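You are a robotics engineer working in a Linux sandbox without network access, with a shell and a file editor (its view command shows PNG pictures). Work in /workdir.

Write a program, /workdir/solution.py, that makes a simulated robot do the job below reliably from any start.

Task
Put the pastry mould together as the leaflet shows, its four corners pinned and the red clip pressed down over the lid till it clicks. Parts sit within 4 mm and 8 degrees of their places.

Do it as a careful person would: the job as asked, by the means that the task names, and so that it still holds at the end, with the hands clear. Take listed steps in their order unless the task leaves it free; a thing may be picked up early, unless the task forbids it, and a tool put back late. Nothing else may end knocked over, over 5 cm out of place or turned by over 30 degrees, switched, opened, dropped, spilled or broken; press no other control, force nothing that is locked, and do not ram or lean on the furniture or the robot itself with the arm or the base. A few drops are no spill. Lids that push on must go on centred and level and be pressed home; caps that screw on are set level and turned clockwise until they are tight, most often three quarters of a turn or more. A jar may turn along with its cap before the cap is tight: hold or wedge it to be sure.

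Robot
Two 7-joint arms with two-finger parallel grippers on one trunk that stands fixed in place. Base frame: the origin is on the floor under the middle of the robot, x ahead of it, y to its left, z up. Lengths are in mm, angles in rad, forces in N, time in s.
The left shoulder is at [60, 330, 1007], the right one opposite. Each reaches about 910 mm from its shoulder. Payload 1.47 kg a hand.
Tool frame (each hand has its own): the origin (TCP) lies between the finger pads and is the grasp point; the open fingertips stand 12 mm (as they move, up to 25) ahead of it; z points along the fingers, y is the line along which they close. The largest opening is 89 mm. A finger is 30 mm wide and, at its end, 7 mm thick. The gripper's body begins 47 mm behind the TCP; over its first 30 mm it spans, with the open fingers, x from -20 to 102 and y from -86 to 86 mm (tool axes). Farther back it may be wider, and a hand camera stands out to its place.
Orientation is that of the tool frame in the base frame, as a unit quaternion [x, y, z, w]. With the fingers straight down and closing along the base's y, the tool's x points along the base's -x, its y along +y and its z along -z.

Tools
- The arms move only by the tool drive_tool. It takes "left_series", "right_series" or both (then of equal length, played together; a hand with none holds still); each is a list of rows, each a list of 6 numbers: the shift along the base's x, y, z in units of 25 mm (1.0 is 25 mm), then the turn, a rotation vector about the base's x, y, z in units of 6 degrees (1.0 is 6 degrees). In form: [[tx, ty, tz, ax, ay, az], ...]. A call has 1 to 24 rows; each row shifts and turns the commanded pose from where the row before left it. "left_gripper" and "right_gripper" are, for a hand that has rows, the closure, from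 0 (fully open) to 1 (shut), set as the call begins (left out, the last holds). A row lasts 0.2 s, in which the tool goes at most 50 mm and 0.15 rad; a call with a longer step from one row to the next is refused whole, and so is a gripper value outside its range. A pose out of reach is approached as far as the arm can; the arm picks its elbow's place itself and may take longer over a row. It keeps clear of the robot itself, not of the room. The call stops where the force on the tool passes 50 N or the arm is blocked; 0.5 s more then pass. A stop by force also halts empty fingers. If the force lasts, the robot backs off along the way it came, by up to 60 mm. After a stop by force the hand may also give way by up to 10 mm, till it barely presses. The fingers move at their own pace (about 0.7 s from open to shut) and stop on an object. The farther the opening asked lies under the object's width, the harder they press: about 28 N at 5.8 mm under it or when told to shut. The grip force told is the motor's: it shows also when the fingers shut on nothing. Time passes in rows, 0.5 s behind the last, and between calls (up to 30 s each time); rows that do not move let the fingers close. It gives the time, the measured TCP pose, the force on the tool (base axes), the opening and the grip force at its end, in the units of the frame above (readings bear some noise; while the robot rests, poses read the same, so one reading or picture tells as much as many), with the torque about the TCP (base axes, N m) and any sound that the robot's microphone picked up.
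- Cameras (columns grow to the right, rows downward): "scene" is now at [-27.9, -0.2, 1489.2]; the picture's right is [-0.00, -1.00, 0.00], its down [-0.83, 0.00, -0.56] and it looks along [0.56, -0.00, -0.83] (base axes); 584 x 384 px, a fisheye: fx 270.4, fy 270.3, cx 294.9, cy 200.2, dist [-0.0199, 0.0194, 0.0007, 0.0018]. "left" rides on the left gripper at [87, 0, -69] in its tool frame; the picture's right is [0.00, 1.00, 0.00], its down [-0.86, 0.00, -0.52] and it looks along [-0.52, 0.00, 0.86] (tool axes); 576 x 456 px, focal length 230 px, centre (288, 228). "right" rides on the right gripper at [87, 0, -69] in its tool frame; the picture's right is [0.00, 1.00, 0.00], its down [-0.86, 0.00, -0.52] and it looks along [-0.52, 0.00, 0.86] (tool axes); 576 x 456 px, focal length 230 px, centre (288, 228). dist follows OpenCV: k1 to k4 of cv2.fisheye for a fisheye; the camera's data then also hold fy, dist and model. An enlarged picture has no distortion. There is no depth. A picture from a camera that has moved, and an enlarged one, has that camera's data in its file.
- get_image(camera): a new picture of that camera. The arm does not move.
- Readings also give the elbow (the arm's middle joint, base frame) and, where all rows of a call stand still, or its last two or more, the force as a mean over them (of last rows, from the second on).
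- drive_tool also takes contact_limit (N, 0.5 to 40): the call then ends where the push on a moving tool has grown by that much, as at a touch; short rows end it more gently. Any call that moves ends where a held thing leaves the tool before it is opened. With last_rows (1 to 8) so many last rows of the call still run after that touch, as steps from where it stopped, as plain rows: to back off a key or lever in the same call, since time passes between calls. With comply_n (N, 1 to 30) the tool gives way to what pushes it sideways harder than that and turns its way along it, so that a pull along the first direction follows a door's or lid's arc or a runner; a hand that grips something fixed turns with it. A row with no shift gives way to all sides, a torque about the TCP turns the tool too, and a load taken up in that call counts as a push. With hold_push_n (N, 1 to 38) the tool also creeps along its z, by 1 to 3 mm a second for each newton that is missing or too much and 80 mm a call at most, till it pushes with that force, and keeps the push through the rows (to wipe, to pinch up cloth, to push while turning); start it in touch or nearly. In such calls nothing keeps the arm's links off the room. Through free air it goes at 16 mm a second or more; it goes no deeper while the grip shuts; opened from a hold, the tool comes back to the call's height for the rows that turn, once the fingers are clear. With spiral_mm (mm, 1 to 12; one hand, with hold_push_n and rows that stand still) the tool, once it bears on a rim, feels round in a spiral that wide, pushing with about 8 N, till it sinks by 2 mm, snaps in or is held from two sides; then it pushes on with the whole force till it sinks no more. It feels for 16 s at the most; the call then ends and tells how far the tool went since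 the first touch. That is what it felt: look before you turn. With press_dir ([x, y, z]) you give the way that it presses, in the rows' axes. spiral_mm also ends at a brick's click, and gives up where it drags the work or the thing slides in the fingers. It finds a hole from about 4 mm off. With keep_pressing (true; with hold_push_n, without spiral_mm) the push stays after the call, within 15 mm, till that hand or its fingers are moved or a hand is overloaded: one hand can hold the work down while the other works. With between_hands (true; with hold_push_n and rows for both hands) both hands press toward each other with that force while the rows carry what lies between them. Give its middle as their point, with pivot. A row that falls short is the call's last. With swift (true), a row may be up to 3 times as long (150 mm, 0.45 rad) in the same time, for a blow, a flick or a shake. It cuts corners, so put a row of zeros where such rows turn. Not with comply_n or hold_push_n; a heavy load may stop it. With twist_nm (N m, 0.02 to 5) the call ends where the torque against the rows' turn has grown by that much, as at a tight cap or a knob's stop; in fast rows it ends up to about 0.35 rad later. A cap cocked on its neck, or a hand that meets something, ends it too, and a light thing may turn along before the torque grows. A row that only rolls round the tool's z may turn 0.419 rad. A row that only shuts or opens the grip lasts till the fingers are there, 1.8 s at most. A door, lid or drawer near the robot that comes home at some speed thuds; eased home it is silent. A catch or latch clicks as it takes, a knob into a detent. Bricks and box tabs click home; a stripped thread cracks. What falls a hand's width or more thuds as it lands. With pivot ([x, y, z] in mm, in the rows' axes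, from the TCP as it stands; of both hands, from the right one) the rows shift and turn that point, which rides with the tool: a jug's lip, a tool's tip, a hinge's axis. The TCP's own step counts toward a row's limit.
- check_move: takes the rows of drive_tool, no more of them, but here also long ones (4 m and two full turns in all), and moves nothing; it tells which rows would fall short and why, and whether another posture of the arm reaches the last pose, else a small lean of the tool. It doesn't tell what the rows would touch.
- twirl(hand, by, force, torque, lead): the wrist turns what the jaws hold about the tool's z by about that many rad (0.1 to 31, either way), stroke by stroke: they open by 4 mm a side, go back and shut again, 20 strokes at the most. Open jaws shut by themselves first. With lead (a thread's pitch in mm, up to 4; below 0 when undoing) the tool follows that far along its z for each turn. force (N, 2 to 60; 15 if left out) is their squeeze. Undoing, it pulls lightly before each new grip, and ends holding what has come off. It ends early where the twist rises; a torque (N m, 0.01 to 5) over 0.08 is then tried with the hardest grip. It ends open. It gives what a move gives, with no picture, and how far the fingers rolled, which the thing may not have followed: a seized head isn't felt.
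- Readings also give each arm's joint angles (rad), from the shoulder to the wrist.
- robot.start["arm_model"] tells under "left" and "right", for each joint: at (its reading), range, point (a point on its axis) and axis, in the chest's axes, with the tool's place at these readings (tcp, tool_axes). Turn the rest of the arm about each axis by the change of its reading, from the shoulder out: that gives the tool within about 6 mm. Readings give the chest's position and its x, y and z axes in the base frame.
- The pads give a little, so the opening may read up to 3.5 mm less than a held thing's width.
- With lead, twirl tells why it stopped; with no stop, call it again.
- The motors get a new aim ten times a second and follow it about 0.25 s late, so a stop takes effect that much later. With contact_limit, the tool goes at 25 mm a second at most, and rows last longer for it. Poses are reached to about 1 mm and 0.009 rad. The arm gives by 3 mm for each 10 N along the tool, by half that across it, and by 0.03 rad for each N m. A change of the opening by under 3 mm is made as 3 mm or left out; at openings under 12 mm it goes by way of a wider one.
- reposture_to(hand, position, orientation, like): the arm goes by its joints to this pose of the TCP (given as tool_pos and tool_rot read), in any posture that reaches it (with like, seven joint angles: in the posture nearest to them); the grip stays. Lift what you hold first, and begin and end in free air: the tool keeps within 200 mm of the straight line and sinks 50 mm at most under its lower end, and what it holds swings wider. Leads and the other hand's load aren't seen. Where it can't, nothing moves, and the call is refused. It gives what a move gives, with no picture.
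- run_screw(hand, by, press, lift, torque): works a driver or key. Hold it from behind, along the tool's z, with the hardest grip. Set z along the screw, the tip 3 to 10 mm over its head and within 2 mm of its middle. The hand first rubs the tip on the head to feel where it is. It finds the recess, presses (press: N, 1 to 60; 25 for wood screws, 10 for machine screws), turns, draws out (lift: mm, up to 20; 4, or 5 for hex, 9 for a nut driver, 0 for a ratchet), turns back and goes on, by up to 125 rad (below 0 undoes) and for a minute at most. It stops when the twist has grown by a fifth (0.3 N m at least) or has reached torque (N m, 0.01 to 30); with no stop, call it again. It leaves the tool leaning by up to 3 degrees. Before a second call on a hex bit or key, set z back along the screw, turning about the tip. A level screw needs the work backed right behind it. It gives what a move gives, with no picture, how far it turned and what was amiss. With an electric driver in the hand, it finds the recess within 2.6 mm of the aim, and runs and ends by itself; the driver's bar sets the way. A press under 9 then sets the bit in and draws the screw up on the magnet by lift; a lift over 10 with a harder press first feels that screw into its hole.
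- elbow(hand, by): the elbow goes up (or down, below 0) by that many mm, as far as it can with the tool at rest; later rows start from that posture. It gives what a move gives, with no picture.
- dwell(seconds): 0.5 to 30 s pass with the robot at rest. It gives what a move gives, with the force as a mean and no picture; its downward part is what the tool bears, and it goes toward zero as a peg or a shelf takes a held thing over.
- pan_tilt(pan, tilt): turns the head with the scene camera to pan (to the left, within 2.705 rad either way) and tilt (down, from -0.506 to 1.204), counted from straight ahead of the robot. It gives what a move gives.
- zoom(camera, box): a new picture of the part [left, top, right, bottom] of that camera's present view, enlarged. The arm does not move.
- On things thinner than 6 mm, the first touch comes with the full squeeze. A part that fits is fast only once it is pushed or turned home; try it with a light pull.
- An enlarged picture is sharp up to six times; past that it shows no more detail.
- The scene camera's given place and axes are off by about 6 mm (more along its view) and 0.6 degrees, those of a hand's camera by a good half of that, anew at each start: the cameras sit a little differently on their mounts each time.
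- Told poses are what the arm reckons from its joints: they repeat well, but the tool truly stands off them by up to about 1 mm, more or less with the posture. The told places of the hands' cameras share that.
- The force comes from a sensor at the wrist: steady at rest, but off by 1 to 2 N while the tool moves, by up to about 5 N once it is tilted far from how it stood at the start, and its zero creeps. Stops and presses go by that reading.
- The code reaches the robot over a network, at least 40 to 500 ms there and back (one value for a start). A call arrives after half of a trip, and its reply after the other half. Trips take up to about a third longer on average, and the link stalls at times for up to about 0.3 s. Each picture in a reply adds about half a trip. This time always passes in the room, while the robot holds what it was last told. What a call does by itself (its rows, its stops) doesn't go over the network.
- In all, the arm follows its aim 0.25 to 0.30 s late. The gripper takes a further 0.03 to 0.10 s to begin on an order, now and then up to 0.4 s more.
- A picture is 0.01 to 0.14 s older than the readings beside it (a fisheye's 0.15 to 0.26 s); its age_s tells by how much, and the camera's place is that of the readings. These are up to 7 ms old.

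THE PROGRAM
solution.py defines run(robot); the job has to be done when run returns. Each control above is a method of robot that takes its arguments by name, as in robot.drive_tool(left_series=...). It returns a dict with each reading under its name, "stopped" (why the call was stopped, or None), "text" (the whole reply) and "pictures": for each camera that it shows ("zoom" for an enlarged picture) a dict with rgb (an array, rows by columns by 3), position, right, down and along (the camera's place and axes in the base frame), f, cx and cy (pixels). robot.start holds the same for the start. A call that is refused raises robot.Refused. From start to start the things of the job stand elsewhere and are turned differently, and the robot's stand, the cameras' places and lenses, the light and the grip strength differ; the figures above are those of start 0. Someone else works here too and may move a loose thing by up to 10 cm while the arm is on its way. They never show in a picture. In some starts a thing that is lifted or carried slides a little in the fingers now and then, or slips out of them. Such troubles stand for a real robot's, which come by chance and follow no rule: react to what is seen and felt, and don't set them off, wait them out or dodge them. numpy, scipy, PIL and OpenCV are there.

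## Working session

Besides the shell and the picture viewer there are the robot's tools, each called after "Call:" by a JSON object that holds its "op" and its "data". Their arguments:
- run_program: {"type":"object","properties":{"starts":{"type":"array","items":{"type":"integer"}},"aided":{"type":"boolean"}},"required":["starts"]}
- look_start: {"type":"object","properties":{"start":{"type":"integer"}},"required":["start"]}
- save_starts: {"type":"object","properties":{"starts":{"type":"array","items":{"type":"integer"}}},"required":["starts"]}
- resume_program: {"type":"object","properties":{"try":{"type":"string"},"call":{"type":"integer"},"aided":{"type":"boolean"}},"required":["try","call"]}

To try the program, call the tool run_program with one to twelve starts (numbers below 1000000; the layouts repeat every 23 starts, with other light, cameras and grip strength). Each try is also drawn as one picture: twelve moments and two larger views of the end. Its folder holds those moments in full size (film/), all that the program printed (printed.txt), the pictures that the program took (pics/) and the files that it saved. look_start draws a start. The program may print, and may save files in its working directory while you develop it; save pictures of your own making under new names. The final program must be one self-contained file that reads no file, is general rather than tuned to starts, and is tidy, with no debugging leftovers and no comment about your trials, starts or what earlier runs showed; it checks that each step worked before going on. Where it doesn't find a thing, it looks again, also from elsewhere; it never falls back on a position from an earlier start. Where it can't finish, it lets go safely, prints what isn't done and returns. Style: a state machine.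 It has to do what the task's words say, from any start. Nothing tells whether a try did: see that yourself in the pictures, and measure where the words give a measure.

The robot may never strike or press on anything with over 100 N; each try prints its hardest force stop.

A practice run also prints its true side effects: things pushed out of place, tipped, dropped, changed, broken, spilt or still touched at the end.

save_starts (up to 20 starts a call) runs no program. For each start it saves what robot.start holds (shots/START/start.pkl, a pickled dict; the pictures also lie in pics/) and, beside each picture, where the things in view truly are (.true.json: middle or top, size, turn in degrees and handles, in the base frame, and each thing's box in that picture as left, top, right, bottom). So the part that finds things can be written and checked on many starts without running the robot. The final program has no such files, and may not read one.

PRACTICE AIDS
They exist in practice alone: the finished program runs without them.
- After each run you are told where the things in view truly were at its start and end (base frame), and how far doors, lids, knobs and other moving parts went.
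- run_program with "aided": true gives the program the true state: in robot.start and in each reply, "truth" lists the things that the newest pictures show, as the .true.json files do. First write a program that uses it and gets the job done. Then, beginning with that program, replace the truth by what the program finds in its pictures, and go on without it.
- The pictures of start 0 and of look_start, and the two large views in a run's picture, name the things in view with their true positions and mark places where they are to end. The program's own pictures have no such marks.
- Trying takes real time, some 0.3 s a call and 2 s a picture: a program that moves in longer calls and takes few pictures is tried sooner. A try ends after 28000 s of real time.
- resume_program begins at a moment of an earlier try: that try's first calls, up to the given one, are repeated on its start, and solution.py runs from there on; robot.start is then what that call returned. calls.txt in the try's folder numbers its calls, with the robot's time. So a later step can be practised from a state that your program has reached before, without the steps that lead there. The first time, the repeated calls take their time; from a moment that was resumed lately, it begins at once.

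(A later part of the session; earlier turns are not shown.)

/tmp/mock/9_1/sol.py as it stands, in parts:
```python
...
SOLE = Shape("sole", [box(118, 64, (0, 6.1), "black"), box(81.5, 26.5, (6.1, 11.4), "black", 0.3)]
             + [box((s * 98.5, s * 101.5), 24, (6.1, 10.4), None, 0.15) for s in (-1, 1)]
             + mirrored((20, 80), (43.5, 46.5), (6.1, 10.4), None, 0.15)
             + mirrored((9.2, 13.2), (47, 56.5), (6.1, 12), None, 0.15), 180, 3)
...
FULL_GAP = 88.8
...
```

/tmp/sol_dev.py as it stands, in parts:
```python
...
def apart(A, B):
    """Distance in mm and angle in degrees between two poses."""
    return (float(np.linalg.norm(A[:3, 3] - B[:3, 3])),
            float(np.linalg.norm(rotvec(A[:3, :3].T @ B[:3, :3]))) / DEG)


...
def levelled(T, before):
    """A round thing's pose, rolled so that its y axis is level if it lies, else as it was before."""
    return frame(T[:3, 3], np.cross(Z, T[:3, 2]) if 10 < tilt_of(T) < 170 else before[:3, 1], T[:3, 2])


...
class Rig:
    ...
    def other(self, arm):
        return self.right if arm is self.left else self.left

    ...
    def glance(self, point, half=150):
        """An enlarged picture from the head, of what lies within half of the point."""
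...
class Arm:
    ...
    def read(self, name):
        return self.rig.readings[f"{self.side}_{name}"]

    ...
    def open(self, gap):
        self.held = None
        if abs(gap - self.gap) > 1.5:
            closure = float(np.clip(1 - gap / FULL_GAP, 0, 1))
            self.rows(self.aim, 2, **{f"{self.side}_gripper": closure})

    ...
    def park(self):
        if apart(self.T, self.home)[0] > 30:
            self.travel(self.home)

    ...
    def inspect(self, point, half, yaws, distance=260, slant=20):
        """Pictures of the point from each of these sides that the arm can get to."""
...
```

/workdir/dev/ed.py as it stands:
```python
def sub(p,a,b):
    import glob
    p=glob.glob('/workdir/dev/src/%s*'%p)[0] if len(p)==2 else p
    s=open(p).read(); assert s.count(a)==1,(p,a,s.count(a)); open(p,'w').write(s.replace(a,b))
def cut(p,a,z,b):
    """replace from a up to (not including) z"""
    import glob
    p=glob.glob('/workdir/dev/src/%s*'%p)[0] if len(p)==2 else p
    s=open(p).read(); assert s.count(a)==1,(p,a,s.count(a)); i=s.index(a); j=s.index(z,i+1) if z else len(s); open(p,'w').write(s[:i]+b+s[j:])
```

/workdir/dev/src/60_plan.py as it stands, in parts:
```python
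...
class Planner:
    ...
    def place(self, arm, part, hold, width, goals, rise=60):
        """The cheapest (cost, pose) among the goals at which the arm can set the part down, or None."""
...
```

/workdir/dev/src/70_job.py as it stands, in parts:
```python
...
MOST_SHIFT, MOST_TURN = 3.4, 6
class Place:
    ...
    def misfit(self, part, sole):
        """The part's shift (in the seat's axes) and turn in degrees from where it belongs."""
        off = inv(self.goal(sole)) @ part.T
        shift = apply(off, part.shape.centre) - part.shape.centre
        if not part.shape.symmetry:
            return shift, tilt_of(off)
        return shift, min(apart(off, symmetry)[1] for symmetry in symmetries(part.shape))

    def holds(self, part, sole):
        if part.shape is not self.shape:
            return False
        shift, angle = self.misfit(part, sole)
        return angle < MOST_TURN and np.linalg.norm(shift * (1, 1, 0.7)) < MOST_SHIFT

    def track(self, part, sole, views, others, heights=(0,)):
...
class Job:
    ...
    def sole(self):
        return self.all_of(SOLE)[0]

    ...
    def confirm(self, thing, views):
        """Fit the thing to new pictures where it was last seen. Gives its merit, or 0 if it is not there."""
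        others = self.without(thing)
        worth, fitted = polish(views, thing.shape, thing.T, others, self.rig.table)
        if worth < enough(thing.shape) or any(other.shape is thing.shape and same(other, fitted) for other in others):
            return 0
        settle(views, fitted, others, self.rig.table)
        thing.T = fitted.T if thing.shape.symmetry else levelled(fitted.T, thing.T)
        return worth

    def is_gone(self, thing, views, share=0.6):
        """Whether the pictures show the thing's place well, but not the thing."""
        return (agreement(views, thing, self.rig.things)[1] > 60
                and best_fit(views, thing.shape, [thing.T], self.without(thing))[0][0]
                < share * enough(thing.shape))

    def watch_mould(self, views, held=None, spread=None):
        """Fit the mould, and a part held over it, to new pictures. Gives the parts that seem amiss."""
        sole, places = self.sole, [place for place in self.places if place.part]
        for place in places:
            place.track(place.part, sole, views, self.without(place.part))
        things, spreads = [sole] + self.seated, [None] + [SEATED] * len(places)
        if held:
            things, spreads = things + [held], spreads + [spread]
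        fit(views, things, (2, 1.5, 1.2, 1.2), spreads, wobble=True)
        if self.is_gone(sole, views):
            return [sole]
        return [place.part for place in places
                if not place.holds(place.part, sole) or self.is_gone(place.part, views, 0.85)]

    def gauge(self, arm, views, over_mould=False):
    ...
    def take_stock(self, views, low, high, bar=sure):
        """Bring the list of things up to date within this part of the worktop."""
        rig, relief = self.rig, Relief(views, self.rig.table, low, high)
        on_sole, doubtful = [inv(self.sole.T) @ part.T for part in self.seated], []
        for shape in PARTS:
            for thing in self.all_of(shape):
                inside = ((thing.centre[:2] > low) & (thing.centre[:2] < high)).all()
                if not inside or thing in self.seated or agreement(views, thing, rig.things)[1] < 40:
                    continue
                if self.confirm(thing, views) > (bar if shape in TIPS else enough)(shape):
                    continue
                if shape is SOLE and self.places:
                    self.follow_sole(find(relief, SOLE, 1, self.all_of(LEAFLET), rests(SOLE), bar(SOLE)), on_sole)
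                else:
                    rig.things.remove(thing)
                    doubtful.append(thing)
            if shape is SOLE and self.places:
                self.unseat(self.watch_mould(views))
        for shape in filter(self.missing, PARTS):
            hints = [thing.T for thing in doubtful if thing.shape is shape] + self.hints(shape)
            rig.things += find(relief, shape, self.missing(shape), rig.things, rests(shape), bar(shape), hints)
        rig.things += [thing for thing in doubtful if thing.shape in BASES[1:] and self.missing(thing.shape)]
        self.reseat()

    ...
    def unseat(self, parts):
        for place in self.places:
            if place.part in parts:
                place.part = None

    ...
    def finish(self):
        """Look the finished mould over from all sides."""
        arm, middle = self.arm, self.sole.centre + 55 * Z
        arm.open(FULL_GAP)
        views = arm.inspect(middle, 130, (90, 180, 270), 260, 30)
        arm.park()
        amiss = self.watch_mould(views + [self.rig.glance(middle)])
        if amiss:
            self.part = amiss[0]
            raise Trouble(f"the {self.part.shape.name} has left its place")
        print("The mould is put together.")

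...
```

```bash
cd /workdir && ls runs | tail -30; grep -h "watch" runs/02[03]*/log.txt | cut -c1-170 | head -60
```

```text
020_start38
020_start39
020_start41
020_start47
020_start54
020_start58
021_start1002
021_start1003
021_start1005
021_start2001
021_start2004
021_start3000
021_start3003
021_start3004
022_start1002
022_start1003
022_start1005
022_start2001
022_start2004
022_start3000
022_start3003
022_start3004
023_start1002
023_start1003
023_start1005
023_start1007
023_start3000
023_start3004
023_start38
023_start47
  watch long wall [321.4  38.4 781.6] yaw 90.4 tilt 0.2 [-0.   1.6 -0. ] [ 0.2  0.1 -0.1] 0.5981400100057394 m 0.80 
  watch long wall [394.3  37.3 781.4] yaw -89.6 tilt 0.3 [-2.7 -0.8 -0.1] [ 0.7 -2.4 -0.2] 0.6514783084376334 m 0.38 
  watch long wall [398.1  37.5 781.6] yaw -90.2 tilt 0.2 [ 3.8 -0.3 -0. ] [ 0.4  1.4 -0. ] 0.16923422070955285 m 0.67 
  watch pin [400.7 134.4 796.4] yaw -0.2 tilt 3.0 [ 1.9 -0.3  0.1] [ 0.8 -0.5 -0. ] 0.24318025108436164 m 0.70 
  watch long wall [419.2  38.9 781.8] yaw -89.9 tilt 0.0 [ 0.4 -1.5 -0. ] [ 1.3 -0.4  0.1] 0.23172225302453467 m 0.72 
  watch long wall [421.4  38.7 781.7] yaw -89.7 tilt 0.2 [ 2.1 -0.2 -0.1] [1.6 1.7 0.1] 0.21981005540073037 m 0.14 AMISS
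  watch short wall [383.  -52.9 781.7] yaw 179.9 tilt 0.2 [0.5 0.1 0.1] [-0.4  0.3  0. ] 0.5030108721310403 m 0.13 AMISS
  watch long wall [342.9  39.7 781.5] yaw 90.2 tilt 0.1 [-0.4  0.1 -0.1] [-0.   0.7 -0.1] 0.09320778814699023 m 0.32 AMISS
  watch long wall [417.6  41.  781.7] yaw -90.6 tilt 0.1 [ 1.7 -0.2 -0. ] [ 0.4  0.9 -0. ] 0.8576137507483487 m 0.41 
  watch long wall [395.5 -41.9 781.6] yaw -90.5 tilt 0.1 [-1.2 -0.9  0.6] [ 1.1 -1.1  0.3] 0.37800191309359465 m 0.73 
  watch pin [399.7  54.1 796.3] yaw -0.2 tilt 1.6 [-2.3 -0.5  0.2] [-0.8 -1.1  0.1] 0.8580428317897002 m 0.68 
  watch long wall [395.5 -40.2 781.3] yaw -90.3 tilt 0.4 [ 0.1  1.7 -0.3] [-0.6 -1.  -0. ] 0.3693895105842675 m 0.74 
  watch long wall [397.6 -40.  781.3] yaw -90.3 tilt 0.4 [ 2.   0.2 -0.1] [-0.9  1.  -0.1] 0.4159642077665501 m 0.68 
  watch long wall [321.3 -40.7 781.3] yaw 89.7 tilt 0.3 [ 1.5  0.1 -0.2] [-0.1 -0.   0. ] 0.3148870980247904 m 0.67 
  watch short wall [ 359.  -133.7  781.3] yaw -179.0 tilt 0.1 [ 1.8 -0.2 -0.3] [-0.4  0.4 -0. ] 1.1294385193558525 m 0.70 
  watch pin [403.   55.5 796.2] yaw -0.2 tilt 2.7 [2.  0.4 0.1] [ 1.3 -0.2  0. ] 1.1066161248188813 m 0.74 
  watch pin [ 400.3 -135.8  796.1] yaw 179.8 tilt 0.5 [ 1.6 -0.  -0.1] [ 0.3 -1.  -0. ] 1.3327109729078674 m 0.71 
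  watch pin [403.5  55.8 796.1] yaw -0.2 tilt 3.0 [ 1.6 -0.1  0. ] [ 0.6 -0.  -0. ] 0.26598141742572406 m 0.59 
  watch pin [ 401.2 -136.6  796.1] yaw 179.8 tilt 1.7 [-1.5  0.5 -0. ] [ 0.2 -0.4 -0. ] 0.440968387583445 m 0.73 
  watch long wall [399.9 -39.5 781.3] yaw -90.5 tilt 0.1 [0.2 0.2 0. ] [-1.3  3.3 -0. ] 0.3657741907430398 m 0.42 AMISS
  watch long wall [400.1 -39.6 781.4] yaw -90.2 tilt 0.1 [ 0.2 -0.1  0. ] [-1.2  3.5  0. ] 0.07503021283962481 m 0.46 AMISS
  watch long wall [400.1 -39.6 781.3] yaw -90.2 tilt 0.1 [ 1.1 -0.   0.1] [-1.2  3.5  0. ] 0.09248415843773586 m 0.44 AMISS
  watch long wall [400.3 -39.6 781.3] yaw -90.1 tilt 0.0 [ 0.2  0.  -0. ] [-1.2  3.7  0. ] 0.08273053728143559 m 0.48 AMISS
  watch pin [402.   55.9 796. ] yaw -0.2 tilt 1.7 [-1.7 -0.1 -0.1] [-0.3  0.  -0. ] 0.6772784708141673 m 0.61 
  watch long wall [400.2 -39.6 781.3] yaw -90.1 tilt 0.1 [ 1.1 -0.1  0.1] [-1.2  3.6  0. ] 0.10070841299842309 m 0.44 AMISS
  watch pin [403.6  55.9 796.1] yaw -0.2 tilt 3.0 [ 1.6 -0.   0.1] [ 0.8 -0.1  0. ] 0.22279832408704262 m 0.58 
  watch long wall [400.2 -39.5 781.3] yaw -90.1 tilt 0.0 [ 0.  0. -0.] [-1.3  3.6 -0. ] 0.08973362165824356 m 0.48 AMISS
  watch long wall [398.1 -39.7 781.3] yaw -90.0 tilt 0.2 [-2.1 -0.1 -0. ] [-1.1  1.6 -0. ] 0.21320195625393143 m 0.61 
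  watch pin [401.9  55.9 796. ] yaw -0.2 tilt 1.6 [-1.6 -0.1 -0.1] [-0.5 -0.1 -0.1] 0.21039816784181992 m 0.60 
  watch long wall [399.8 -39.6 781.3] yaw -90.6 tilt 0.1 [1.7 0.1 0. ] [-1.2  3.3 -0. ] 0.4297947185993591 m 0.42 AMISS
  watch pin [403.5  55.8 796.1] yaw -0.2 tilt 3.0 [ 1.5 -0.1  0.1] [ 0.6 -0.2  0. ] 0.173057232449509 m 0.58 
  watch long wall [400.1 -39.6 781.4] yaw -90.2 tilt 0.1 [0.3 0.  0. ] [-1.2  3.6  0. ] 0.1221901004384082 m 0.49 AMISS
  watch pin [401.9  55.9 796.1] yaw -0.2 tilt 1.8 [-1.5  0.1  0. ] [-0.5 -0.1 -0. ] 0.5909369561382278 m 0.55 
  watch pin [420.7  57.4 796.2] yaw -0.0 tilt 2.4 [-0.2  1.7  0. ] [-0.5  1.3  0.1] 0.8931385076951532 m 0.74 
  watch lid [379.2 -39.9 821.4] yaw 90.0 tilt 0.5 [-0.6  1.1  3.4] [ 0.5  0.1 -0.2] 0.5288417695186416 m 0.28 
  watch pin [ 419.4 -136.7  796.1] yaw 180.0 tilt 3.1 [-1.6  0.4 -0.1] [0.1 0.  0. ] 0.11007165374298357 m 0.00 
  watch lid [378.3 -38.2 821.6] yaw 90.7 tilt 0.2 [-1.2  2.1  0.2] [2.2 1.  0. ] 0.8581593036326327 m 0.34 
  watch lid [379.4 -39.6 821.3] yaw 89.9 tilt 0.3 [ 1.1 -1.6 -0.2] [ 0.7 -0.2 -0.2] 0.2579946799006441 m 0.30 
  watch lid [379.5 -39.8 821.6] yaw 90.0 tilt 0.7 [ 0.  -0.1  0.2] [ 0.6 -1.  -0. ] 0.7018379039826879 m 0.26 AMISS
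  watch pin [ 421.  -136.5  796.2] yaw 179.8 tilt 3.0 [ 1.5  0.2 -0.1] [-0.9  0.1  0. ] 0.3920158458879355 m 0.77 
  watch pin [ 421.5 -136.   796.1] yaw -179.7 tilt 0.9 [-2.   0.1  0. ] [ 0.3 -0.  -0. ] 0.20639331324462132 m 0.74 
  watch long wall [418.2  41.1 781.7] yaw -90.1 tilt 0.1 [ 1.7 -0.2 -0. ] [-0.4  1.3 -0. ] 0.07582401006074334 m 0.57 
  watch long wall [341.8  37.8 781.7] yaw 90.6 tilt 0.4 [0.1 0.3 1.6] [-1.  -0.2 -0. ] 0.39074117756642324 m 0.78 
  watch long wall [414.6  41.6 781.2] yaw -90.7 tilt 0.5 [-2.2  0.5 -0.5] [-0.8 -2.1 -0.4] 0.556673048202298 m 0.42 
  watch long wall [417.1  41.  781.7] yaw -90.7 tilt 0.3 [ 2.5 -0.7  0.5] [-0.1  0.3  0.1] 0.41032554642232777 m 0.69 
  watch long wall [396.6  39.9 782.4] yaw -90.6 tilt 0.6 [-1.3  0.1 -0.1] [ 0.2 -1.5  0. ] 0.7287812694169524 m 0.23 AMISS
  watch short wall [358.  138.5 782.3] yaw -0.5 tilt 1.2 [-2.2  5.5 -0.2] [-2.7  5.7 -0.1] 1.2578853617846755 m 0.32 AMISS
  watch short wall [358.8 -51.1 782.4] yaw 179.8 tilt 0.3 [-0.4  1.5 -0.1] [ 1.5 -1.4 -0. ] 0.3181778689336866 m 0.11 AMISS
  watch long wall [322.1  51.2 782.3] yaw 90.0 tilt 0.3 [ 0.4  9.9 -0.3] [11.   0.7 -0.1] 0.2762626704449047 m 0.62 AMISS
  watch long wall [400.6  45.7 782.4] yaw -88.4 tilt 0.0 [ 2.   4.6 -0. ] [-4.6  2.3 -0. ] 1.9315276230136196 m 0.46 AMISS
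  watch long wall [324.   44.  782.4] yaw 91.7 tilt 0.0 [1.7 2.6 0. ] [ 2.5 -0.9  0. ] 2.009941437531271 m 0.58 
  watch short wall [360.5 133.8 782.4] yaw -0.4 tilt 0.0 [0.7 0.4 0.1] [-0.7 -0.1  0. ] 0.11865261856622827 m 0.11 AMISS
  watch short wall [363.2 -46.4 782.2] yaw -176.2 tilt 0.1 [ 3.5  5.1 -0.2] [-3.  -4.9 -0.2] 4.113553897704105 m 0.67 AMISS
  watch clip [360.3  40.9 800.7] yaw 89.9 tilt 0.1 [ 0.2 -0.4  0. ] [ 0.4 -0.4  0. ] 0.1624270495714762 m 0.04 AMISS
  watch chimney [360.6 102.4 824.1] yaw -90.3 tilt 0.0 [0.7 0.3 0. ] [0.6 0.5 0. ] 0.028305881618893095 m 0.07 AMISS
  watch long wall [400.7  45.7 782.4] yaw -88.3 tilt 0.1 [0.1 0.1 0. ] [-4.6  2.4  0. ] 1.9813849776276513 m 0.58 AMISS
  watch short wall [363.5 -46.4 782.2] yaw -176.3 tilt 0.2 [ 0.2 -0.   0. ] [-3.2 -4.9 -0.2] 4.014526603422015 m 0.70 AMISS
  watch lid [360.9  48.5 822.4] yaw 92.2 tilt 0.4 [ 0.5  5.4 -0.2] [-7.2  0.2 -0.2] 2.5358676333788117 m 0.46 AMISS
  watch clip [360.5  40.5 800.7] yaw 89.8 tilt 0.1 [ 0.1 -0.4  0. ] [ 0.8 -0.2  0. ] 0.13662004574560957 m 0.03 AMISS
  watch chimney [358.6 108.8 824.1] yaw -90.3 tilt 0.0 [-2.   6.5  0. ] [-0.3  0.   0. ] 0.03651637491941789 m 0.11 AMISS
```

```bash
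cd /workdir && for r in runs/02[0-3]*; do n=$(grep -c AMISS $r/log.txt); [ $n -gt 0 ] && echo $r $n; done; grep -n "AMISS" runs/023_start3004/log.txt | cut -c1-150; grep -n "#57[0-9]" runs/023_start3004/log.txt | head -3; cat dev/dv.py dev/rv.py
```

```text
runs/020_start38 3
runs/020_start41 8
runs/020_start47 1
runs/022_start1003 1
runs/022_start2004 1
runs/022_start3003 12
runs/023_start3000 19
runs/023_start3004 3
502:  watch short wall [377.4 133.4 782.1] yaw -0.3 tilt 0.1 [-1.1 -0.   0. ] [-3.4  0.7 -0. ] 0.5296595196722403 m 0.57 AMISS
697:  watch short wall [377.6 133.  782.1] yaw -0.9 tilt 0.1 [-0.6  0.   0.1] [-3.4  0.4  0. ] 1.164178812099886 m 0.65 AMISS
741:  watch short wall [380.7 -51.3 782.1] yaw -179.2 tilt 0.1 [ 0.2  1.  -0. ] [ 1.1 -1.3 -0. ] 0.5683234311594297 m 0.13 AMISS
677:     #570 1057s drive r n4 {'contact_limit': 5.0} [574.0, -209.5, 798.2] F [-0.5, 0.0, 0.3] gap 47.4 
678:     #571 1058s drive r n2  [573.9, -209.5, 798.3] F [-0.5, 0.0, 0.5] gap 25.9 
679:     #572 1061s drive r n9 {'contact_limit': 8} [573.7, -210.0, 843.7] F [-0.7, 0.2, 0.4] gap 25.9 
import sys,time,pickle,importlib.util,glob
src=''.join(open(p).read() for p in sorted(glob.glob('/workdir/dev/src/*.py')))
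import os; open('/tmp/sol_dev%d.tmp'%os.getpid(),'w').write(src); os.replace('/tmp/sol_dev%d.tmp'%os.getpid(),'/tmp/sol_dev.py'); sys.path.insert(0,'/tmp'); sys.dont_write_bytecode=True
from sol_dev import *
np.set_printoptions(precision=2,suppress=True,linewidth=170)
STARTS=[0,1,2,4,5,6,7,8,9,12,13,17,19]
SH={'mould sole':SOLE,'long mould wall':LONG,'short mould wall':SHORT,'corner pin':PIN,'mould lid':LID,'pastry chimney':CHIMNEY,'lid clip':CLIP,'mould wall board':WALL_BOARD,'mould lid board':LID_BOARD}
def load(s):
    data,truth=pickle.load(open(f'/workdir/data/{s}.pkl','rb'))
    mounts={'scene':Mount(5,0.5),'left':Mount(2.5,0.3),'right':Mount(2.5,0.3)}
    views=[]
    for p in data:
        p['rgb']=cv2.imdecode(p['rgb'],1)
        if p['tag']=='wide': continue
        v=View(p,mounts[p['cam']],[Thing(hand_shape(round(p['gap'])),p['tool'])] if 'tool' in p else [])
        v.tag=p['tag']; v.cam=p['cam']; v.of=p.get('of'); views.append(v)
    for m in mounts.values(): m.balance([v for v in views if v.mount is m and v.tag in('scene','survey')],740)
    return views,truth,mounts
def from_truth(t):
    sh=SH[t['name']]; T=pose(t['centre'])@turn(Z,t['yaw'])@pose(-sh.centre)
    return Thing(sh,T)
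def overlay(view,things,gamma=1,others=True):
    im=(255*(view.rgb[...,::-1]/255.)**gamma).astype('u1').copy()
    for th in things:
        rest=[t for t in things if t is not th]
        pts=view.visible(th,bulk_of(rest if others else [])).points
        for u,v in view.project(apply(th.T,pts))[0]: cv2.circle(im,(int(u*8),int(v*8)),7,(255,0,255),-1,cv2.LINE_AA,3)
    return im
def sheet(ims,cols,sc,out='/tmp/m.png'):
    ims=[cv2.resize(i,None,fx=sc,fy=sc,interpolation=cv2.INTER_AREA) for i in ims]
    H=max(i.shape[0] for i in ims); W=max(i.shape[1] for i in ims); M=np.zeros((-(-len(ims)//cols)*H,cols*W,3),'u1')
    for k,i in enumerate(ims): M[k//cols*H:k//cols*H+i.shape[0],k%cols*W:k%cols*W+i.shape[1]]=i
    cv2.imwrite(out,M)
# exec after dv.py: run viewer
import os,json
NAMES={s.name:s for s in (SOLE,LONG,SHORT,PIN,LID,CHIMNEY,CLIP,WALL_BOARD,LID_BOARD,LEAFLET)}
class Run:
    def __init__(s,d):
        s.d=d if d.startswith('/') else sorted(glob.glob('/workdir/runs/'+d+'*'))[0]
        s.fits=pickle.load(open(s.d+'/fits.pkl','rb'))
        zc=[int(l.split()[0]) for l in open(s.d+'/calls.txt') if l.split()[-1]=='zoom']
        zp=sorted(glob.glob(s.d+'/pics/*_zoom.png'),key=lambda p:int(os.path.basename(p).split('_')[0]))
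        for k in [int(l.split()[0][1:]) for l in open(s.d+'/log.txt') if ' refused ' in l and l.lstrip()[0]=='#']: zc=[c+(c>=k) for c in zc]
        s.pic=dict(zip(zc,zp)); s.mounts={}
    def view(s,rec):
        n,cam,T,told,wood,hands=rec
        p=json.load(open(s.pic[n][:-3]+'json')); p['rgb']=cv2.imread(s.pic[n])[...,::-1].copy()
        m=s.mounts.setdefault(cam,Mount(6,.6) if cam=='scene' else Mount(3.5,.35)); m.wood=wood
        v=View(p,m,[Thing({'fore':FOREARM,'upper':UPPER_ARM}.get(k) or hand_shape(k),H) for k,H in hands])
        d=inv(v.told)@T; m.error=np.r_[d[:3,3],rotvec(d[:3,:3])]; v.n=n; v.cam=cam; v.fitted=m.error.copy(); return v
    def at(s,n,tag=None,k=-1):
        f=[f for f in s.fits if f[1]==n and tag in(None,f[0])][k]
        return [s.view(r) for r in f[2]],[Thing(NAMES[a],T) for a,T in f[3]]
    def show(s,ns,cols=4,sc=.7,gamma=.7,zoom=1,out='/tmp/m.png',tag=None,plain=False):
        ims=[]
        for n in ns:
            vs,ths=s.at(n,tag)
            for v in vs:
                v.mount.error=v.fitted
                im=overlay(v,[] if plain else [t for t in ths if v.shows(t) and t.shape is not LEAFLET],gamma); cv2.putText(im,'%d'%v.n,(3,14),0,.5,(0,255,255),1); ims.append(im)
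        sheet(ims,cols,sc,out)
def crop(v,things,pt,half,size=400,gamma=.8,dots=True):
    c,q=v.project(np.array(pt,float)); h=v.f*half/q[2]; k=size/2/h
    M=np.array([[k,0,size/2-k*c[0]],[0,k,size/2-k*c[1]]])
    im=cv2.warpAffine((255*(v.rgb[...,::-1]/255.)**gamma).astype('u1'),M,(size,size),flags=cv2.INTER_CUBIC)
    for th in things if dots else ():
        pts=v.visible(th,bulk_of([t for t in things if t is not th])).points
        for u,w in v.project(apply(th.T,pts))[0]@M[:,:2].T+M[:,2]: cv2.circle(im,(int(u*8),int(w*8)),8,(255,0,255),-1,cv2.LINE_AA,3)
    cv2.putText(im,str(getattr(v,'n','')),(3,14),0,.5,(0,255,255),1); return im
```

```bash
cd /workdir && sed -n 485,510p runs/023_start3004/log.txt | cut -c1-230 | grep -v "^     #"; echo; sed -n 686,700p runs/023_start3004/log.txt | cut -c1-230; grep -n "misfit" runs/023_start3004/log.txt | head; grep -n -B2 -A1 "AMISS" runs/020_start41/log.txt | grep -v "     #" | cut -c1-200 | head -30
```

```text
  gauge #412 d [-0.3 -0.   0.7] [ 0.1  0.4 -0.2] m 0.59  wob
== carry #421 lid
== insert #421 lid
  route [(1, False), (62, False), (1, False)] h 137
  posture off 0.40
  watch short wall [377.4 133.4 782.1] yaw -0.3 tilt 0.1 [-1.1 -0.   0. ] [-3.4  0.7 -0. ] 0.5296595196722403 m 0.57 AMISS
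  gauge #426 d [ 0.4  0.  -1.4] [ 0.2 -0.1 -0.3] m 0.67 sole 0.51 [ 1.4 -0.2 60.7] wob [ 0.2 -0.1  0.   0.1  0.1  0. ] [-0.  -0.   0.1  0.  -0.1 -0.1]
  gauge #429 d [ 0.3  0.1 -0.3] [0.1 0.2 0. ] m 0.66 sole 0.50 [ 0.4 -0.6 59.5] wob [ 0.1  0.1  0.1 -0.2  0.  -0. ] [-0.  -0.   0.  -0.  -0.   0.1]
  gauge #433 d [ 0.  -0.1 -0.1] [ 0.1 -0.1 -0.1] m 0.67 sole 0.45 [ 0.1 -0.  25.5] wob [ 0.1  0.1  0.1  0.   0.  -0. ] [-0.  -0.   0.1 -0.  -0.1  0.1]

     #575 1066s drive r n2  [557.5, -122.3, 871.0] F [-0.4, -0.2, 0.3] gap 39.7 
!! TROUBLE the chimney slipped (forced)
== recover #575 chimney
     #576 1068s drive r n6  [557.5, -122.6, 942.0] F [-0.8, -0.1, 0.5] gap 39.7 
== seek #576 chimney
     #577 1071s repos r n0  [249.3, -639.8, 1050.3] F [-0.6, 0.1, 0.0] gap 39.7 
     #580 1072s drive r n2  [250.1, -639.8, 1050.2] F [-0.5, 0.2, 0.0] gap 88.3 
     #581 1076s repos r n0  [560.0, -131.6, 1023.1] F [-0.2, -0.1, 0.3] gap 88.3 
     #583 1079s repos r n0  [554.4, -134.6, 1023.5] F [-0.7, 0.1, -0.3] gap 88.3 
     #585 1082s repos r n0  [556.7, -141.0, 1023.8] F [-0.7, 0.3, -0.1] gap 88.3 
  confirm sole [381.4  40.  746.1] yaw -89.7 tilt 0.0 moved 0.8 0.1 0.35 True
  watch short wall [377.6 133.  782.1] yaw -0.9 tilt 0.1 [-0.6  0.   0.1] [-3.4  0.4  0. ] 1.164178812099886 m 0.65 AMISS
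  confirm lid board [ 610.4 -244.1  762.1] yaw -89.8 tilt 0.0 moved 0.5 0.1 0.45 0.33 True
  confirm pin [ 615.7 -236.6  791.9] yaw -0.0 tilt 0.0 moved 0.2 0.0 0.64 True
  confirm pin [ 615.8 -281.4  791.9] yaw -0.0 tilt 0.0 moved 0.2 0.0 0.61 True
113:  misfit [-0.3 -0.1 -0.2] 0.5963194032525266 OK m 0.70
146:  misfit [ 0.2  0.2 -0.1] 0.390829953098693 OK m 0.77
179:  misfit [-0.8 -0.3  0.1] 0.2633891074985221 OK m 0.65
213:  misfit [ 0.3 -0.2 -0. ] 0.3487223029404598 OK m 0.71
516:  misfit [-1.2  1.4 -0. ] 0.5062943152888026 OK m 0.70
667:  misfit [-0.6  0.3  0.1] 0.24435016571967047 OK m 0.66
856:  misfit [-0.9 -0.5  0. ] 0.48718029993362977 OK m 0.74
891:  misfit [-0.2  0.1 -0.1] 0.36085623320829124 OK m 0.68
952:  misfit [-0.7  0.2  0. ] 0.11916252182849046 OK m 0.65
997:  misfit [-0.9 -0.4  0.2] 0.06838600370748822 OK m 0.62
518-  gauge #469 d [ 3.   0.3 -1.1] [-0.1  1.3  0. ] m 0.63 sole 0.52 [ 2.8  0.2 56.1] wob [-0.2 -0.3  0.4  0.5 -0.5  0.2] [ 0.1 -0.1  0.   0.2  0.   0. ]
520:  watch long wall [399.9 -39.5 781.3] yaw -90.5 tilt 0.1 [0.2 0.2 0. ] [-1.3  3.3 -0. ] 0.3657741907430398 m 0.42 AMISS
521-  gauge #472 d [-0.4 -0.5  0.2] [-0.1 -0.   0. ] m 0.64 sole 0.53 [-1.9  0.2 55. ] wob [-0.2 -0.1  0.5  0.4 -0.5  0.2] [ 0.  -0.1 -0.   0.2 -0.  -0. ]
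523:  watch long wall [400.1 -39.6 781.4] yaw -90.2 tilt 0.1 [ 0.2 -0.1  0. ] [-1.2  3.5  0. ] 0.07503021283962481 m 0.46 AMISS
524-  gauge #475 d [-0.1 -0.1 -0.1] [-0.  0.  0.] m 0.65 sole 0.52 [ 0.3  0.3 54.8] wob [-0.2 -0.2  0.4  0.4 -0.4  0.1] [ 0.  -0.1  0.   0.1 -0.   0. ]
--
562:  watch long wall [400.1 -39.6 781.3] yaw -90.2 tilt 0.1 [ 1.1 -0.   0.1] [-1.2  3.5  0. ] 0.09248415843773586 m 0.44 AMISS
563-  gauge #510 d [ 1.2 -0.3 -1.6] [ 0.   1.1 -0. ] m 0.63 sole 0.52 [ 1.4  0.8 56.1] wob [-0.2 -0.1  0.4  0.3 -0.4  0.2] [ 0.  -0.1  0.   0.1  0.   0. ]
565:  watch long wall [400.3 -39.6 781.3] yaw -90.1 tilt 0.0 [ 0.2  0.  -0. ] [-1.2  3.7  0. ] 0.08273053728143559 m 0.48 AMISS
566-  gauge #513 d [-0.1  0.2 -0. ] [ 0.  -0.1 -0. ] m 0.64 sole 0.51 [-0.1  0.1 54.8] wob [-0.2 -0.1  0.5  0.4 -0.5  0.2] [ 0.  -0.1  0.   0.2 -0.   0. ]
--
603:  watch long wall [400.2 -39.6 781.3] yaw -90.1 tilt 0.1 [ 1.1 -0.1  0.1] [-1.2  3.6  0. ] 0.10070841299842309 m 0.44 AMISS
604-  watch pin [403.6  55.9 796.1] yaw -0.2 tilt 3.0 [ 1.6 -0.   0.1] [ 0.8 -0.1  0. ] 0.22279832408704262 m 0.58 
605-  gauge #544 d [ 1.7 -0.3 -1.4] [ 0.3  1.1 -0. ] m 0.62 sole 0.52 [ 2.1  0.2 56.4] wob [-0.3 -0.2  0.5  0.5 -0.5  0.2] [ 0.  -0.1  0.   0.2  0.   0. ]
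607:  watch long wall [400.2 -39.5 781.3] yaw -90.1 tilt 0.0 [ 0.  0. -0.] [-1.3  3.6 -0. ] 0.08973362165824356 m 0.48 AMISS
608-  gauge #547 d [-0.2 -0.2 -0.3] [ 0.3  0.  -0. ] m 0.64 sole 0.53 [-0.   0.1 55.6] wob [-0.2 -0.2  0.4  0.5 -0.4  0.2] [ 0.  -0.1  0.   0.1 -0.  -0. ]
--
646:  watch long wall [399.8 -39.6 781.3] yaw -90.6 tilt 0.1 [1.7 0.1 0. ] [-1.2  3.3 -0. ] 0.4297947185993591 m 0.42 AMISS
647-  watch pin [403.5  55.8 796.1] yaw -0.2 tilt 3.0 [ 1.5 -0.1  0.1] [ 0.6 -0.2  0. ] 0.173057232449509 m 0.58 
648-  gauge #578 d [ 3.4 -0.2 -0.9] [ 0.1  1.  -0. ] m 0.66 sole 0.52 [ 3.   0.4 55.6] wob [-0.2 -0.1  0.5  0.4 -0.5  0.2] [ 0.  -0.1  0.   0.2 -0.  -0. ]
650:  watch long wall [400.1 -39.6 781.4] yaw -90.2 tilt 0.1 [0.3 0.  0. ] [-1.2  3.6  0. ] 0.1221901004384082 m 0.49 AMISS
651-  gauge #581 d [-0.1  0.2 -0.7] [ 0.1  0.1 -0. ] m 0.65 sole 0.52 [ 0.1  0.3 56. ] wob [-0.2 -0.2  0.5  0.5 -0.5  0.2] [ 0.  -0.1  0.   0.1 -0.   0. ]
```

```bash
cd /workdir && cat > /tmp/e.py <<'EOF'
exec(open('/workdir/dev/ed.py').read())
sub('70','''    def holds(self, part, sole):
        if part.shape is not self.shape:
            return False
        shift, angle = self.misfit(part, sole)
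        return angle < MOST_TURN and np.linalg.norm(shift * (1, 1, 0.7)) < MOST_SHIFT
''','''    def holds(self, part, sole, slack=1.0):
        if part.shape is not self.shape:
            return False
        shift, angle = self.misfit(part, sole)
        return angle < MOST_TURN and np.linalg.norm(shift * (1, 1, 0.7)) < slack * MOST_SHIFT
''')
sub('70','''        thing.T = fitted.T if thing.shape.symmetry else levelled(fitted.T, thing.T)
        return worth
''','''        off, turned = apart(thing.T, fitted.T)
        if not (thing.shape is SOLE and self.places and off < 1.5 and turned < 0.7):
            thing.T = fitted.T if thing.shape.symmetry else levelled(fitted.T, thing.T)
        return worth
''')
sub('70','''        """Fit the mould, and a part held over it, to new pictures. Gives the parts that seem amiss."""
        sole, places''','''        """Fit the mould, and a part held over it, to new pictures. Gives the parts that seem amiss.

        A part that later ones hold fast cannot have gone far, so it takes more to doubt it.
        """
        sole, places''')
sub('70','''        return [place.part for place in places
                if not place.holds(place.part, sole) or self.is_gone(place.part, views, 0.85)]
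''','''        amiss = {place for place in places
                 if not place.holds(place.part, sole) or self.is_gone(place.part, views, 0.85)}
        fast = {need for place in places if place not in amiss for need in place.needs}
        return [place.part for place in places
                if place in amiss and not (place in fast and place.holds(place.part, sole, 1.6))]

    def inspect_mould(self):
        """Look the mould over from all sides. Gives the parts that are amiss."""
        arm, middle = self.arm, self.sole.centre + 55 * Z
        self.rig.other(arm).park()
        arm.open(FULL_GAP)
        views = arm.inspect(middle, 130, (90, 180, 270), 260, 30)
        arm.park()
        return self.watch_mould(views + [self.rig.glance(middle)])
''')
sub('70','''            if shape is SOLE and self.places:
                self.unseat(self.watch_mould(views))
''','''            if shape is SOLE and self.places and self.watch_mould(views):
                self.unseat(self.inspect_mould())
''')
cut('70','''        """Look the finished mould over from all sides."""''','''        if amiss:
            self.part = amiss[0]''','''        amiss = self.inspect_mould()
''')
EOF
python3 /tmp/e.py && grep -n "def seek" -A14 dev/src/70_job.py && cat dev/src/60_plan.py
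```

```text
351:    def seek(self):
352-        """Look closely round the place where the part was last; if anything is missing, everywhere."""
353-        rig, point = self.rig, np.array([*self.part.centre[:2], self.rig.table + 20])
354-        arm = min(rig.arms, key=lambda arm: np.linalg.norm(point - arm.chain.shoulder))
355-        for each in rig.arms:
356-            each.park()
357-        views = [rig.glance(point, 240)] + [rig.glance(sole.centre + 50 * Z) for sole in self.all_of(SOLE)]
358-        arm.open(FULL_GAP)
359-        views += arm.inspect(point, 190, np.array([100, 180, 260]) + 17 * (self.troubles % 3 - 1), 340, 14)
360-        self.take_stock(views, point[:2] - NEAR, point[:2] + NEAR)
361-        self.rummage(views, point)
362-        return self.survey if any(map(self.missing, PARTS)) else self.choose
363-
364-    def calibrate(self):
365-        """Line all three cameras up on the sole where it now lies."""
# ---------------------------------------------------------------- grips and plans

class Grip:
    """A way to hold a part.

    T is the tool's pose in the part's frame once it holds. pick is the pose in which it shuts:
    with a skew, the part turns into line as the fingers close. With feel, the fingertips find
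    their depth by touch.
    """

    def __init__(self, tip, closing, approach, width, cost, skew=0, feel=False, spare=(22, 12, 7)):
        at_tip = frame(tip, closing, approach)
        self.T = backed(at_tip, tip_ahead(width))
        pivot = 0 if feel else 10
        self.pick = backed(backed(at_tip, pivot) @ turn(X, skew), tip_ahead(width) - pivot)
        self.width, self.skew, self.feel = width, skew, feel
        self.cost = cost + (abs(skew) / 10) ** 1.3 * 1.5
        self.gaps = [min(width + more, FULL_GAP) for more in spare]


def pinches(corner, closing, down, width, tilts=(0,), skews=(0,), cost=0.0, **options):
    """Grips along down, tilted about the closing line so that no fingertip passes the corner."""
    closing, down = np.array(closing, float), np.array(down, float)
    return [Grip(np.array(corner) - down * 15 * abs(math.sin(tilt * DEG)), sign * closing,
                 spin(closing * tilt * DEG) @ down, width, cost + abs(tilt) / 15, skew, **options)
            for tilt in tilts for skew in skews for sign in (-1, 1)]


def round_grips(width, rows):
    """Grips on a round part: tilt from its axis, then height and depth of a pad's leading corner."""
    grips = []
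    for tilt, height, depth in rows:
        approach = spin(-Y * tilt * DEG) @ -Z
        tip = np.array([depth, 0, height]) - 15 * unit(np.cross(approach, Y)) * np.sign(90 - tilt)
        grips += [Grip(tip, sign * Y, approach, width, tilt / 12, spare=(20, 12, 7)) for sign in (-1, 1)]
    return grips


def wall_grips(shape, offsets):
    """A standing wall is taken by its top edge, a lying one by the flange of its foot or by a knuckle."""
    grips = []
    for x in offsets:
        grips += pinches((x, 0, 45), Y, -Z, 3, (0, 15, -15, 30, -30), (0, 10, -10, 20, -20), abs(x) / 30)
        for side in (-1, 1):
            grips += pinches((x, side * 2.2, 1.5), Z, -side * Y, 3, skews=(0, 10, -10, 18, -18, 26, -26),
                             cost=4 + abs(x) / 20, feel=True, spare=(12,))
    for (x, y, z), side, depth in itertools.product(HOLES[shape], (-1, 1), (3.7, 1.5)):
        grips += pinches((x + np.sign(x) * 9.3, y - side * depth, z), Z, -side * Y, 17.2,
                         (0, np.sign(x) * side * 4.5 * depth), (0, 10, -10), 8 + abs(x) / 20 - depth / 2,
                         spare=(14, 9))
    return grips


GRIPS = {
    SOLE: [grip for x in (0, 15, -15) for grip in
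           pinches((x, 0, 7.5), Y, -Z, 53, (0, 7, -7), cost=abs(x) / 8, feel=True, spare=(13,))],
    LONG: wall_grips(LONG, (0, 25, -25, 50, -50)),
    SHORT: wall_grips(SHORT, (0, 8, -8)) + [
        grip for side in (-1, 1) for depth in (3.5, 2) for grip in
        pinches((0, -side * depth, 22), X, -side * Y, 66, (0, 15, -15, 30, -30), cost=5 - depth / 2,
                spare=(16, 10))],
    PIN: round_grips(11, [(0, 62, 15), (15, 67, 12), (45, 72, 4.3)])
    + pinches((-2.2, 0, 27), Y, -X, 4, cost=5, feel=True, spare=(16, 10))
    + pinches((-3.8, 0, 68), Y, -X, 10.7, cost=3, spare=(16, 10, 6)),
    LID: pinches((0, 0, 11), Y, -Z, 10.8, (0, 12, -12, 24, -24), (0, 12, -12))
    + [grip for x in (-20, 20) for grip in pinches((x, 0, 12), Y, -Z, 10.8, (0, 2 * x), cost=2)]
    + pinches((0, 0, 10.5), X, -Z, 63.4, (0, 12, -12, 22, -22), cost=1, spare=(16, 10))
    + [grip for x in (0, 30, -30, 60, -60) for grip in
       pinches((x, 0, 5.3), Y, Z, 63.6, (0, 15, -15, 30, -30), (0, 8, -8), 4 + abs(x) / 20, spare=(14, 9))
       + pinches((x, 0, 4), Y, -Z, 74, (0, 15, -15, 30, -30), cost=5 + abs(x) / 20, spare=(14, 9))]
    + [grip for side in (-1, 1) for x in (0, 45, -45) for grip in
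       pinches((x, side * 30.6, 5), Y, Z, 2.2, skews=(0, 12, -12), cost=7 + abs(x) / 20, spare=(12, 8))
       + pinches((x, side * 22, 4.5), Z, -side * Y, 9, (0, 20, -20), cost=5 + abs(x) / 20)]
    + [grip for end in (-1, 1) for grip in pinches((end * 72, 0, 4.5), Z, -end * X, 9, (0, 20, -20), cost=8)],
    CLIP: pinches((0, 0, 92), Y, -Z, 27.6, (0, 12, -12))
    + pinches((0, 0, 92), X, -Z, 14, (0, 12, -12), cost=2)
    + [grip for end in (-1, 1) for grip in
       pinches((4, end * 51, 35), Y, X, 3, (0, 20, -20), cost=4)
       + pinches((0, end * 51, 25), Y, Z, 3, (0, 20, -20, 40, -40), cost=4)
       + pinches((0, end * 51, 25), X, Z, 16, (0, 20, -20, 40, -40), cost=4)
       + pinches((0, end * 38, 45), X, -end * Y, 16, (0, 20, -20, 40, -40), cost=4)],
    CHIMNEY: round_grips(26.5, [(0, 21, 15), (18, 28, 12), (42, 35.5, 10.5), (50, 38, 10.5)])
    + pinches((0, 0, 11), Y, Z, 14.6, (0, 20, -20), cost=3) + pinches((6, 0, -4.5), Y, X, 14.6, cost=3)
    + pinches((8, 0, 21), Y, X, 26.5, (0, 20, -20), cost=3, spare=(20, 12, 7))
    + pinches((8, 0, 18), Z, X, 36, cost=5, spare=(16, 9)),
}


def symmetries(shape):
    return [turn(Z, a) for a in range(0, 360, shape.symmetry or 15)]


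def strain(arm, tools):
    """What each row of tool poses costs the arm; infinite where it cannot pass through them."""
    tools = np.array(tools)
    q, room = arm.chain.postures(tools.reshape(-1, 4, 4))
    q, room = q.reshape(*tools.shape[:2], 7), room.reshape(tools.shape[:2]).min(1)
    smooth = np.abs(q - q[:, :1]).max((1, 2)) < 1.0
    return np.where((room > 0.025) & smooth, 8 * np.maximum(0, 0.3 - room), np.inf)


def lean_of(tool):
    return 180 - tilt_of(tool)


class Pick:
    """How an arm is to take a part that lies as T says."""

    def __init__(self, arm, grip, symmetry, cost):
        self.arm, self.grip, self.symmetry, self.cost = arm, grip, symmetry, cost
        self.gap = grip.gaps[0]

    def tool(self, part):
        return part.T @ self.symmetry @ self.grip.pick


class Planner:
    """Finds grips, places and meetings that are in reach and clear of everything."""

    def __init__(self, rig):
        self.rig = rig
        self.failed = []

    def covers(self, part):
        """The things that lifting the part would take along."""
        if not part.shape.symmetry and tilt_of(part.T) < 10:
            return []
        lifted = (part.skin + np.arange(4, LIFT, 2.5)[:, None, None] * Z).reshape(-1, 3)
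        return [thing for thing in self.rig.things if thing is not part and thing.shape in TIPS
                and (distances(lifted, [thing], 1) < -0.8).sum() > 3]

    def fits(self, tool, gap, part, things, spare, depths=(0, 12, 30, HOVER)):
        """Whether the open hand can come in along its fingers to this pose at the part."""
        firm = [thing for thing in things if thing.shape in BASES or thing is part]
        loose = [thing for thing in things if thing not in firm]
        hand = hand_shape(round(gap))
        for depth in depths:
            points = apply(backed(tool, depth), hand.skin)
            if ((distances(points, loose) - hand.margin).min() < spare
                    or self.rig.leeway(backed(tool, depth), gap, firm) < 0):
                return False
        return True

    def opening(self, pick, part, spare):
        """The widest of the grip's openings with which the part can be taken, or None."""
        grip, tool, things = pick.grip, pick.tool(part), self.rig.things
        others = [thing for thing in things if thing is not part]
        if self.rig.leeway(tool, grip.width, others) < 0:
            return None
        if grip.skew:
            points = apply(tool @ inv(grip.T), part.shape.skin)
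            bases = [thing for thing in others if thing.shape in BASES]
            if min(distances(points, bases).min(), points[:, 2].min() - self.rig.table) < -3:
                return None
        if grip.feel:
            tool = backed(tool, 3.5)
        return next((gap for gap in grip.gaps if self.fits(tool, gap, part, things, spare)), None)

    def picks(self, part):
        """The ways in which an arm can reach the part, the cheapest first."""
        picks = [Pick(arm, grip, symmetry, grip.cost) for arm in self.rig.arms
                 for grip in GRIPS[part.shape] for symmetry in symmetries(part.shape)
                 if np.linalg.norm(part.centre - arm.chain.shoulder) < 920]
        picks = [pick for pick in picks if lean_of(pick.tool(part)) < 53]
        for arm in self.rig.arms:
            own = [pick for pick in picks if pick.arm is arm]
            tools = [pick.tool(part) for pick in own]
            rows = [(T, backed(T, HOVER), shifted(T, LIFT * Z)) for T in tools]
            for pick, tool, cost in zip(own, tools, strain(arm, rows) if own else ()):
                pick.cost += cost + lean_of(tool) / 30 + 0.4 * abs(tool[0, 0])
                pick.cost += 3 * sum(np.linalg.norm(tool[:3, 2:] * (60, 1) - T[:3, 2:] * (60, 1)) < 10
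                                     for T in self.failed)
        return sorted((pick for pick in picks if pick.cost < np.inf), key=lambda pick: pick.cost)

    def place(self, arm, part, hold, width, goals, rise=60):
        """The cheapest (cost, pose) among the goals at which the arm can set the part down, or None."""
        poses = [goal @ symmetry for goal in goals for symmetry in symmetries(part.shape)]
        tools = [T @ inv(hold) for T in poses]
        keep = [k for k, tool in enumerate(tools) if lean_of(tool) < 53]
        if not keep:
            return None
        costs = strain(arm, [(tools[k], shifted(tools[k], rise * Z), backed(tools[k], HOVER)) for k in keep])
        costs += [lean_of(tools[k]) / 15 + abs(tools[k][0, 0]) + max(0, -tools[k][0, 0]) for k in keep]
        if part is arm.held and part.shape is SOLE:
            costs += [apart(arm.T, tools[k])[1] / 45 for k in keep]
        others = [thing for thing in self.rig.things if thing is not part]
        for spare in (3, 0.5):
            for index in np.argsort(costs)[:np.isfinite(costs).sum()][:40]:
                tool = tools[keep[index]]
                if (self.rig.leeway(tool, width, others) > -0.5
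                        and self.fits(tool, min(width + RELEASE, FULL_GAP), None, others, spare, (0, 15))):
                    return costs[index], poses[keep[index]]
        return None

    def meeting_points(self, part):
        """Points in reach of both hands, low over worktop that is as bare as can be, the best first."""
        rig = self.rig
        points = np.array(list(itertools.product(range(360, 621, 20), range(-320, 321, 20), [rig.table])))
        others = [thing for thing in rig.things if thing is not part and thing.shape not in BASES[1:]]
        far = np.max([np.linalg.norm((points - arm.chain.shoulder)[:, :2], axis=1) for arm in rig.arms], 0)
        cost = (4 * rig.hazard(points, part) + ramp(rig.worktop.clearance(points, others), 150, 0)
                + ramp(far, 600, 800) + np.linalg.norm(points - part.centre, axis=1) / 600)
        chosen = []
        for height in (105, 105, 140, 190, 240):
            chosen.append(points[cost.argmin()] + height * Z)
            cost[np.linalg.norm(points - points[cost.argmin()], axis=1) < 70] += 1
        return chosen + [np.array([430, 0, rig.table + 260])]

    def meeting(self, giver, part, hold, width, goals):
        """Where the part can pass to the other hand for its goal: (giver's tool pose, taker's grip)."""
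        taker, options = self.rig.other(giver), []
        if part.shape is SOLE:
            return None
        giving = [Thing(hand_shape(round(width + RELEASE)), inv(hold))]
        leaving = [Thing(giving[0].shape, backed(inv(hold), 25))]
        for grip in sorted(GRIPS[part.shape], key=lambda grip: grip.cost):
            if grip.skew or grip.feel or len(options) >= 4:
                continue
            hand = hand_shape(round(grip.gaps[0]))
            apart_by = min(distances(apply(backed(grip.T, depth), hand.skin), giving + leaving).min()
                           for depth in (0, 25, 50))
            if apart_by > 7 and self.place(taker, part, inv(grip.T), grip.width, goals):
                options.append((grip, grip.cost + 3 * max(0, 1 - apart_by / 35)))
        trials = []
        for (grip, cost), yaw, tip in itertools.product(options, range(0, 360, 20), (0, 20, -20)):
            one, two = inv(hold)[:3, 2], grip.T[:3, 2]
            down = unit(one + two + 0.1 * np.cross(one, grip.T[:3, 1]))
            T = downward((0, 0, 0), yaw) @ turn(X, tip) @ inv(frame(part.shape.centre, one - two, down))
            if giver.sign * (T[:3, :3] @ (two - one))[1] > 0.3 * np.linalg.norm(two - one):
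                trials.append((T, grip, cost + abs(tip) / 20))
        others = [thing for thing in self.rig.things if thing is not part]
        for point in self.meeting_points(part) if trials else ():
            gives = [shifted(T, point) @ inv(hold) for T, _, _ in trials]
            takes = [shifted(T, point) @ grip.T for T, grip, _ in trials]
            costs = (strain(giver, [(T, backed(T, HOVER)) for T in gives])
                     + strain(taker, [(T, backed(T, HOVER)) for T in takes]) + [cost for _, _, cost in trials])
            for k in np.argsort(costs)[:np.isfinite(costs).sum()]:
                limbs = [arm.limbs(arm.chain.postures([T])[0][0]) for arm, T in ((giver, gives[k]), (taker, takes[k]))]
                skins = [np.concatenate([limb.skin for limb in pair]) for pair in limbs]
                if (distances(skins[0], limbs[1], 80).min() > 60
                        and distances(np.concatenate([*skins, apply(gives[k] @ hold, part.shape.skin)]), others).min() > 25
                        and min(self.rig.leeway(T, FULL_GAP, others) for T in (gives[k], takes[k])) > 25):
                    return gives[k], trials[k][1]
        return None

    def pick(self, part, onward):
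        """The cheapest way to take the part after which onward(pick) gives a cost, or None."""
        picks, known, best = self.picks(part), {}, None
        for spare, penalty in ((4, 0), (1.2, 3)):
            for pick in picks:
                if best and pick.cost + penalty >= best[0] - 0.5:
                    break
                key = (pick.arm.side, pick.grip.T.tobytes())
                if known.get(key, 0) is None:
                    continue
                gap = self.opening(pick, part, spare)
                if gap is None:
                    continue
                if key not in known:
                    known[key] = onward(pick)
                if known[key] is not None:
                    cost = pick.cost + penalty + known[key] + (pick.grip.gaps[0] - gap) / 8
                    if not best or cost < best[0]:
                        best = cost, pick, gap
        if not best:
            return None
        best[1].gap = best[2]
        return best[1]
```

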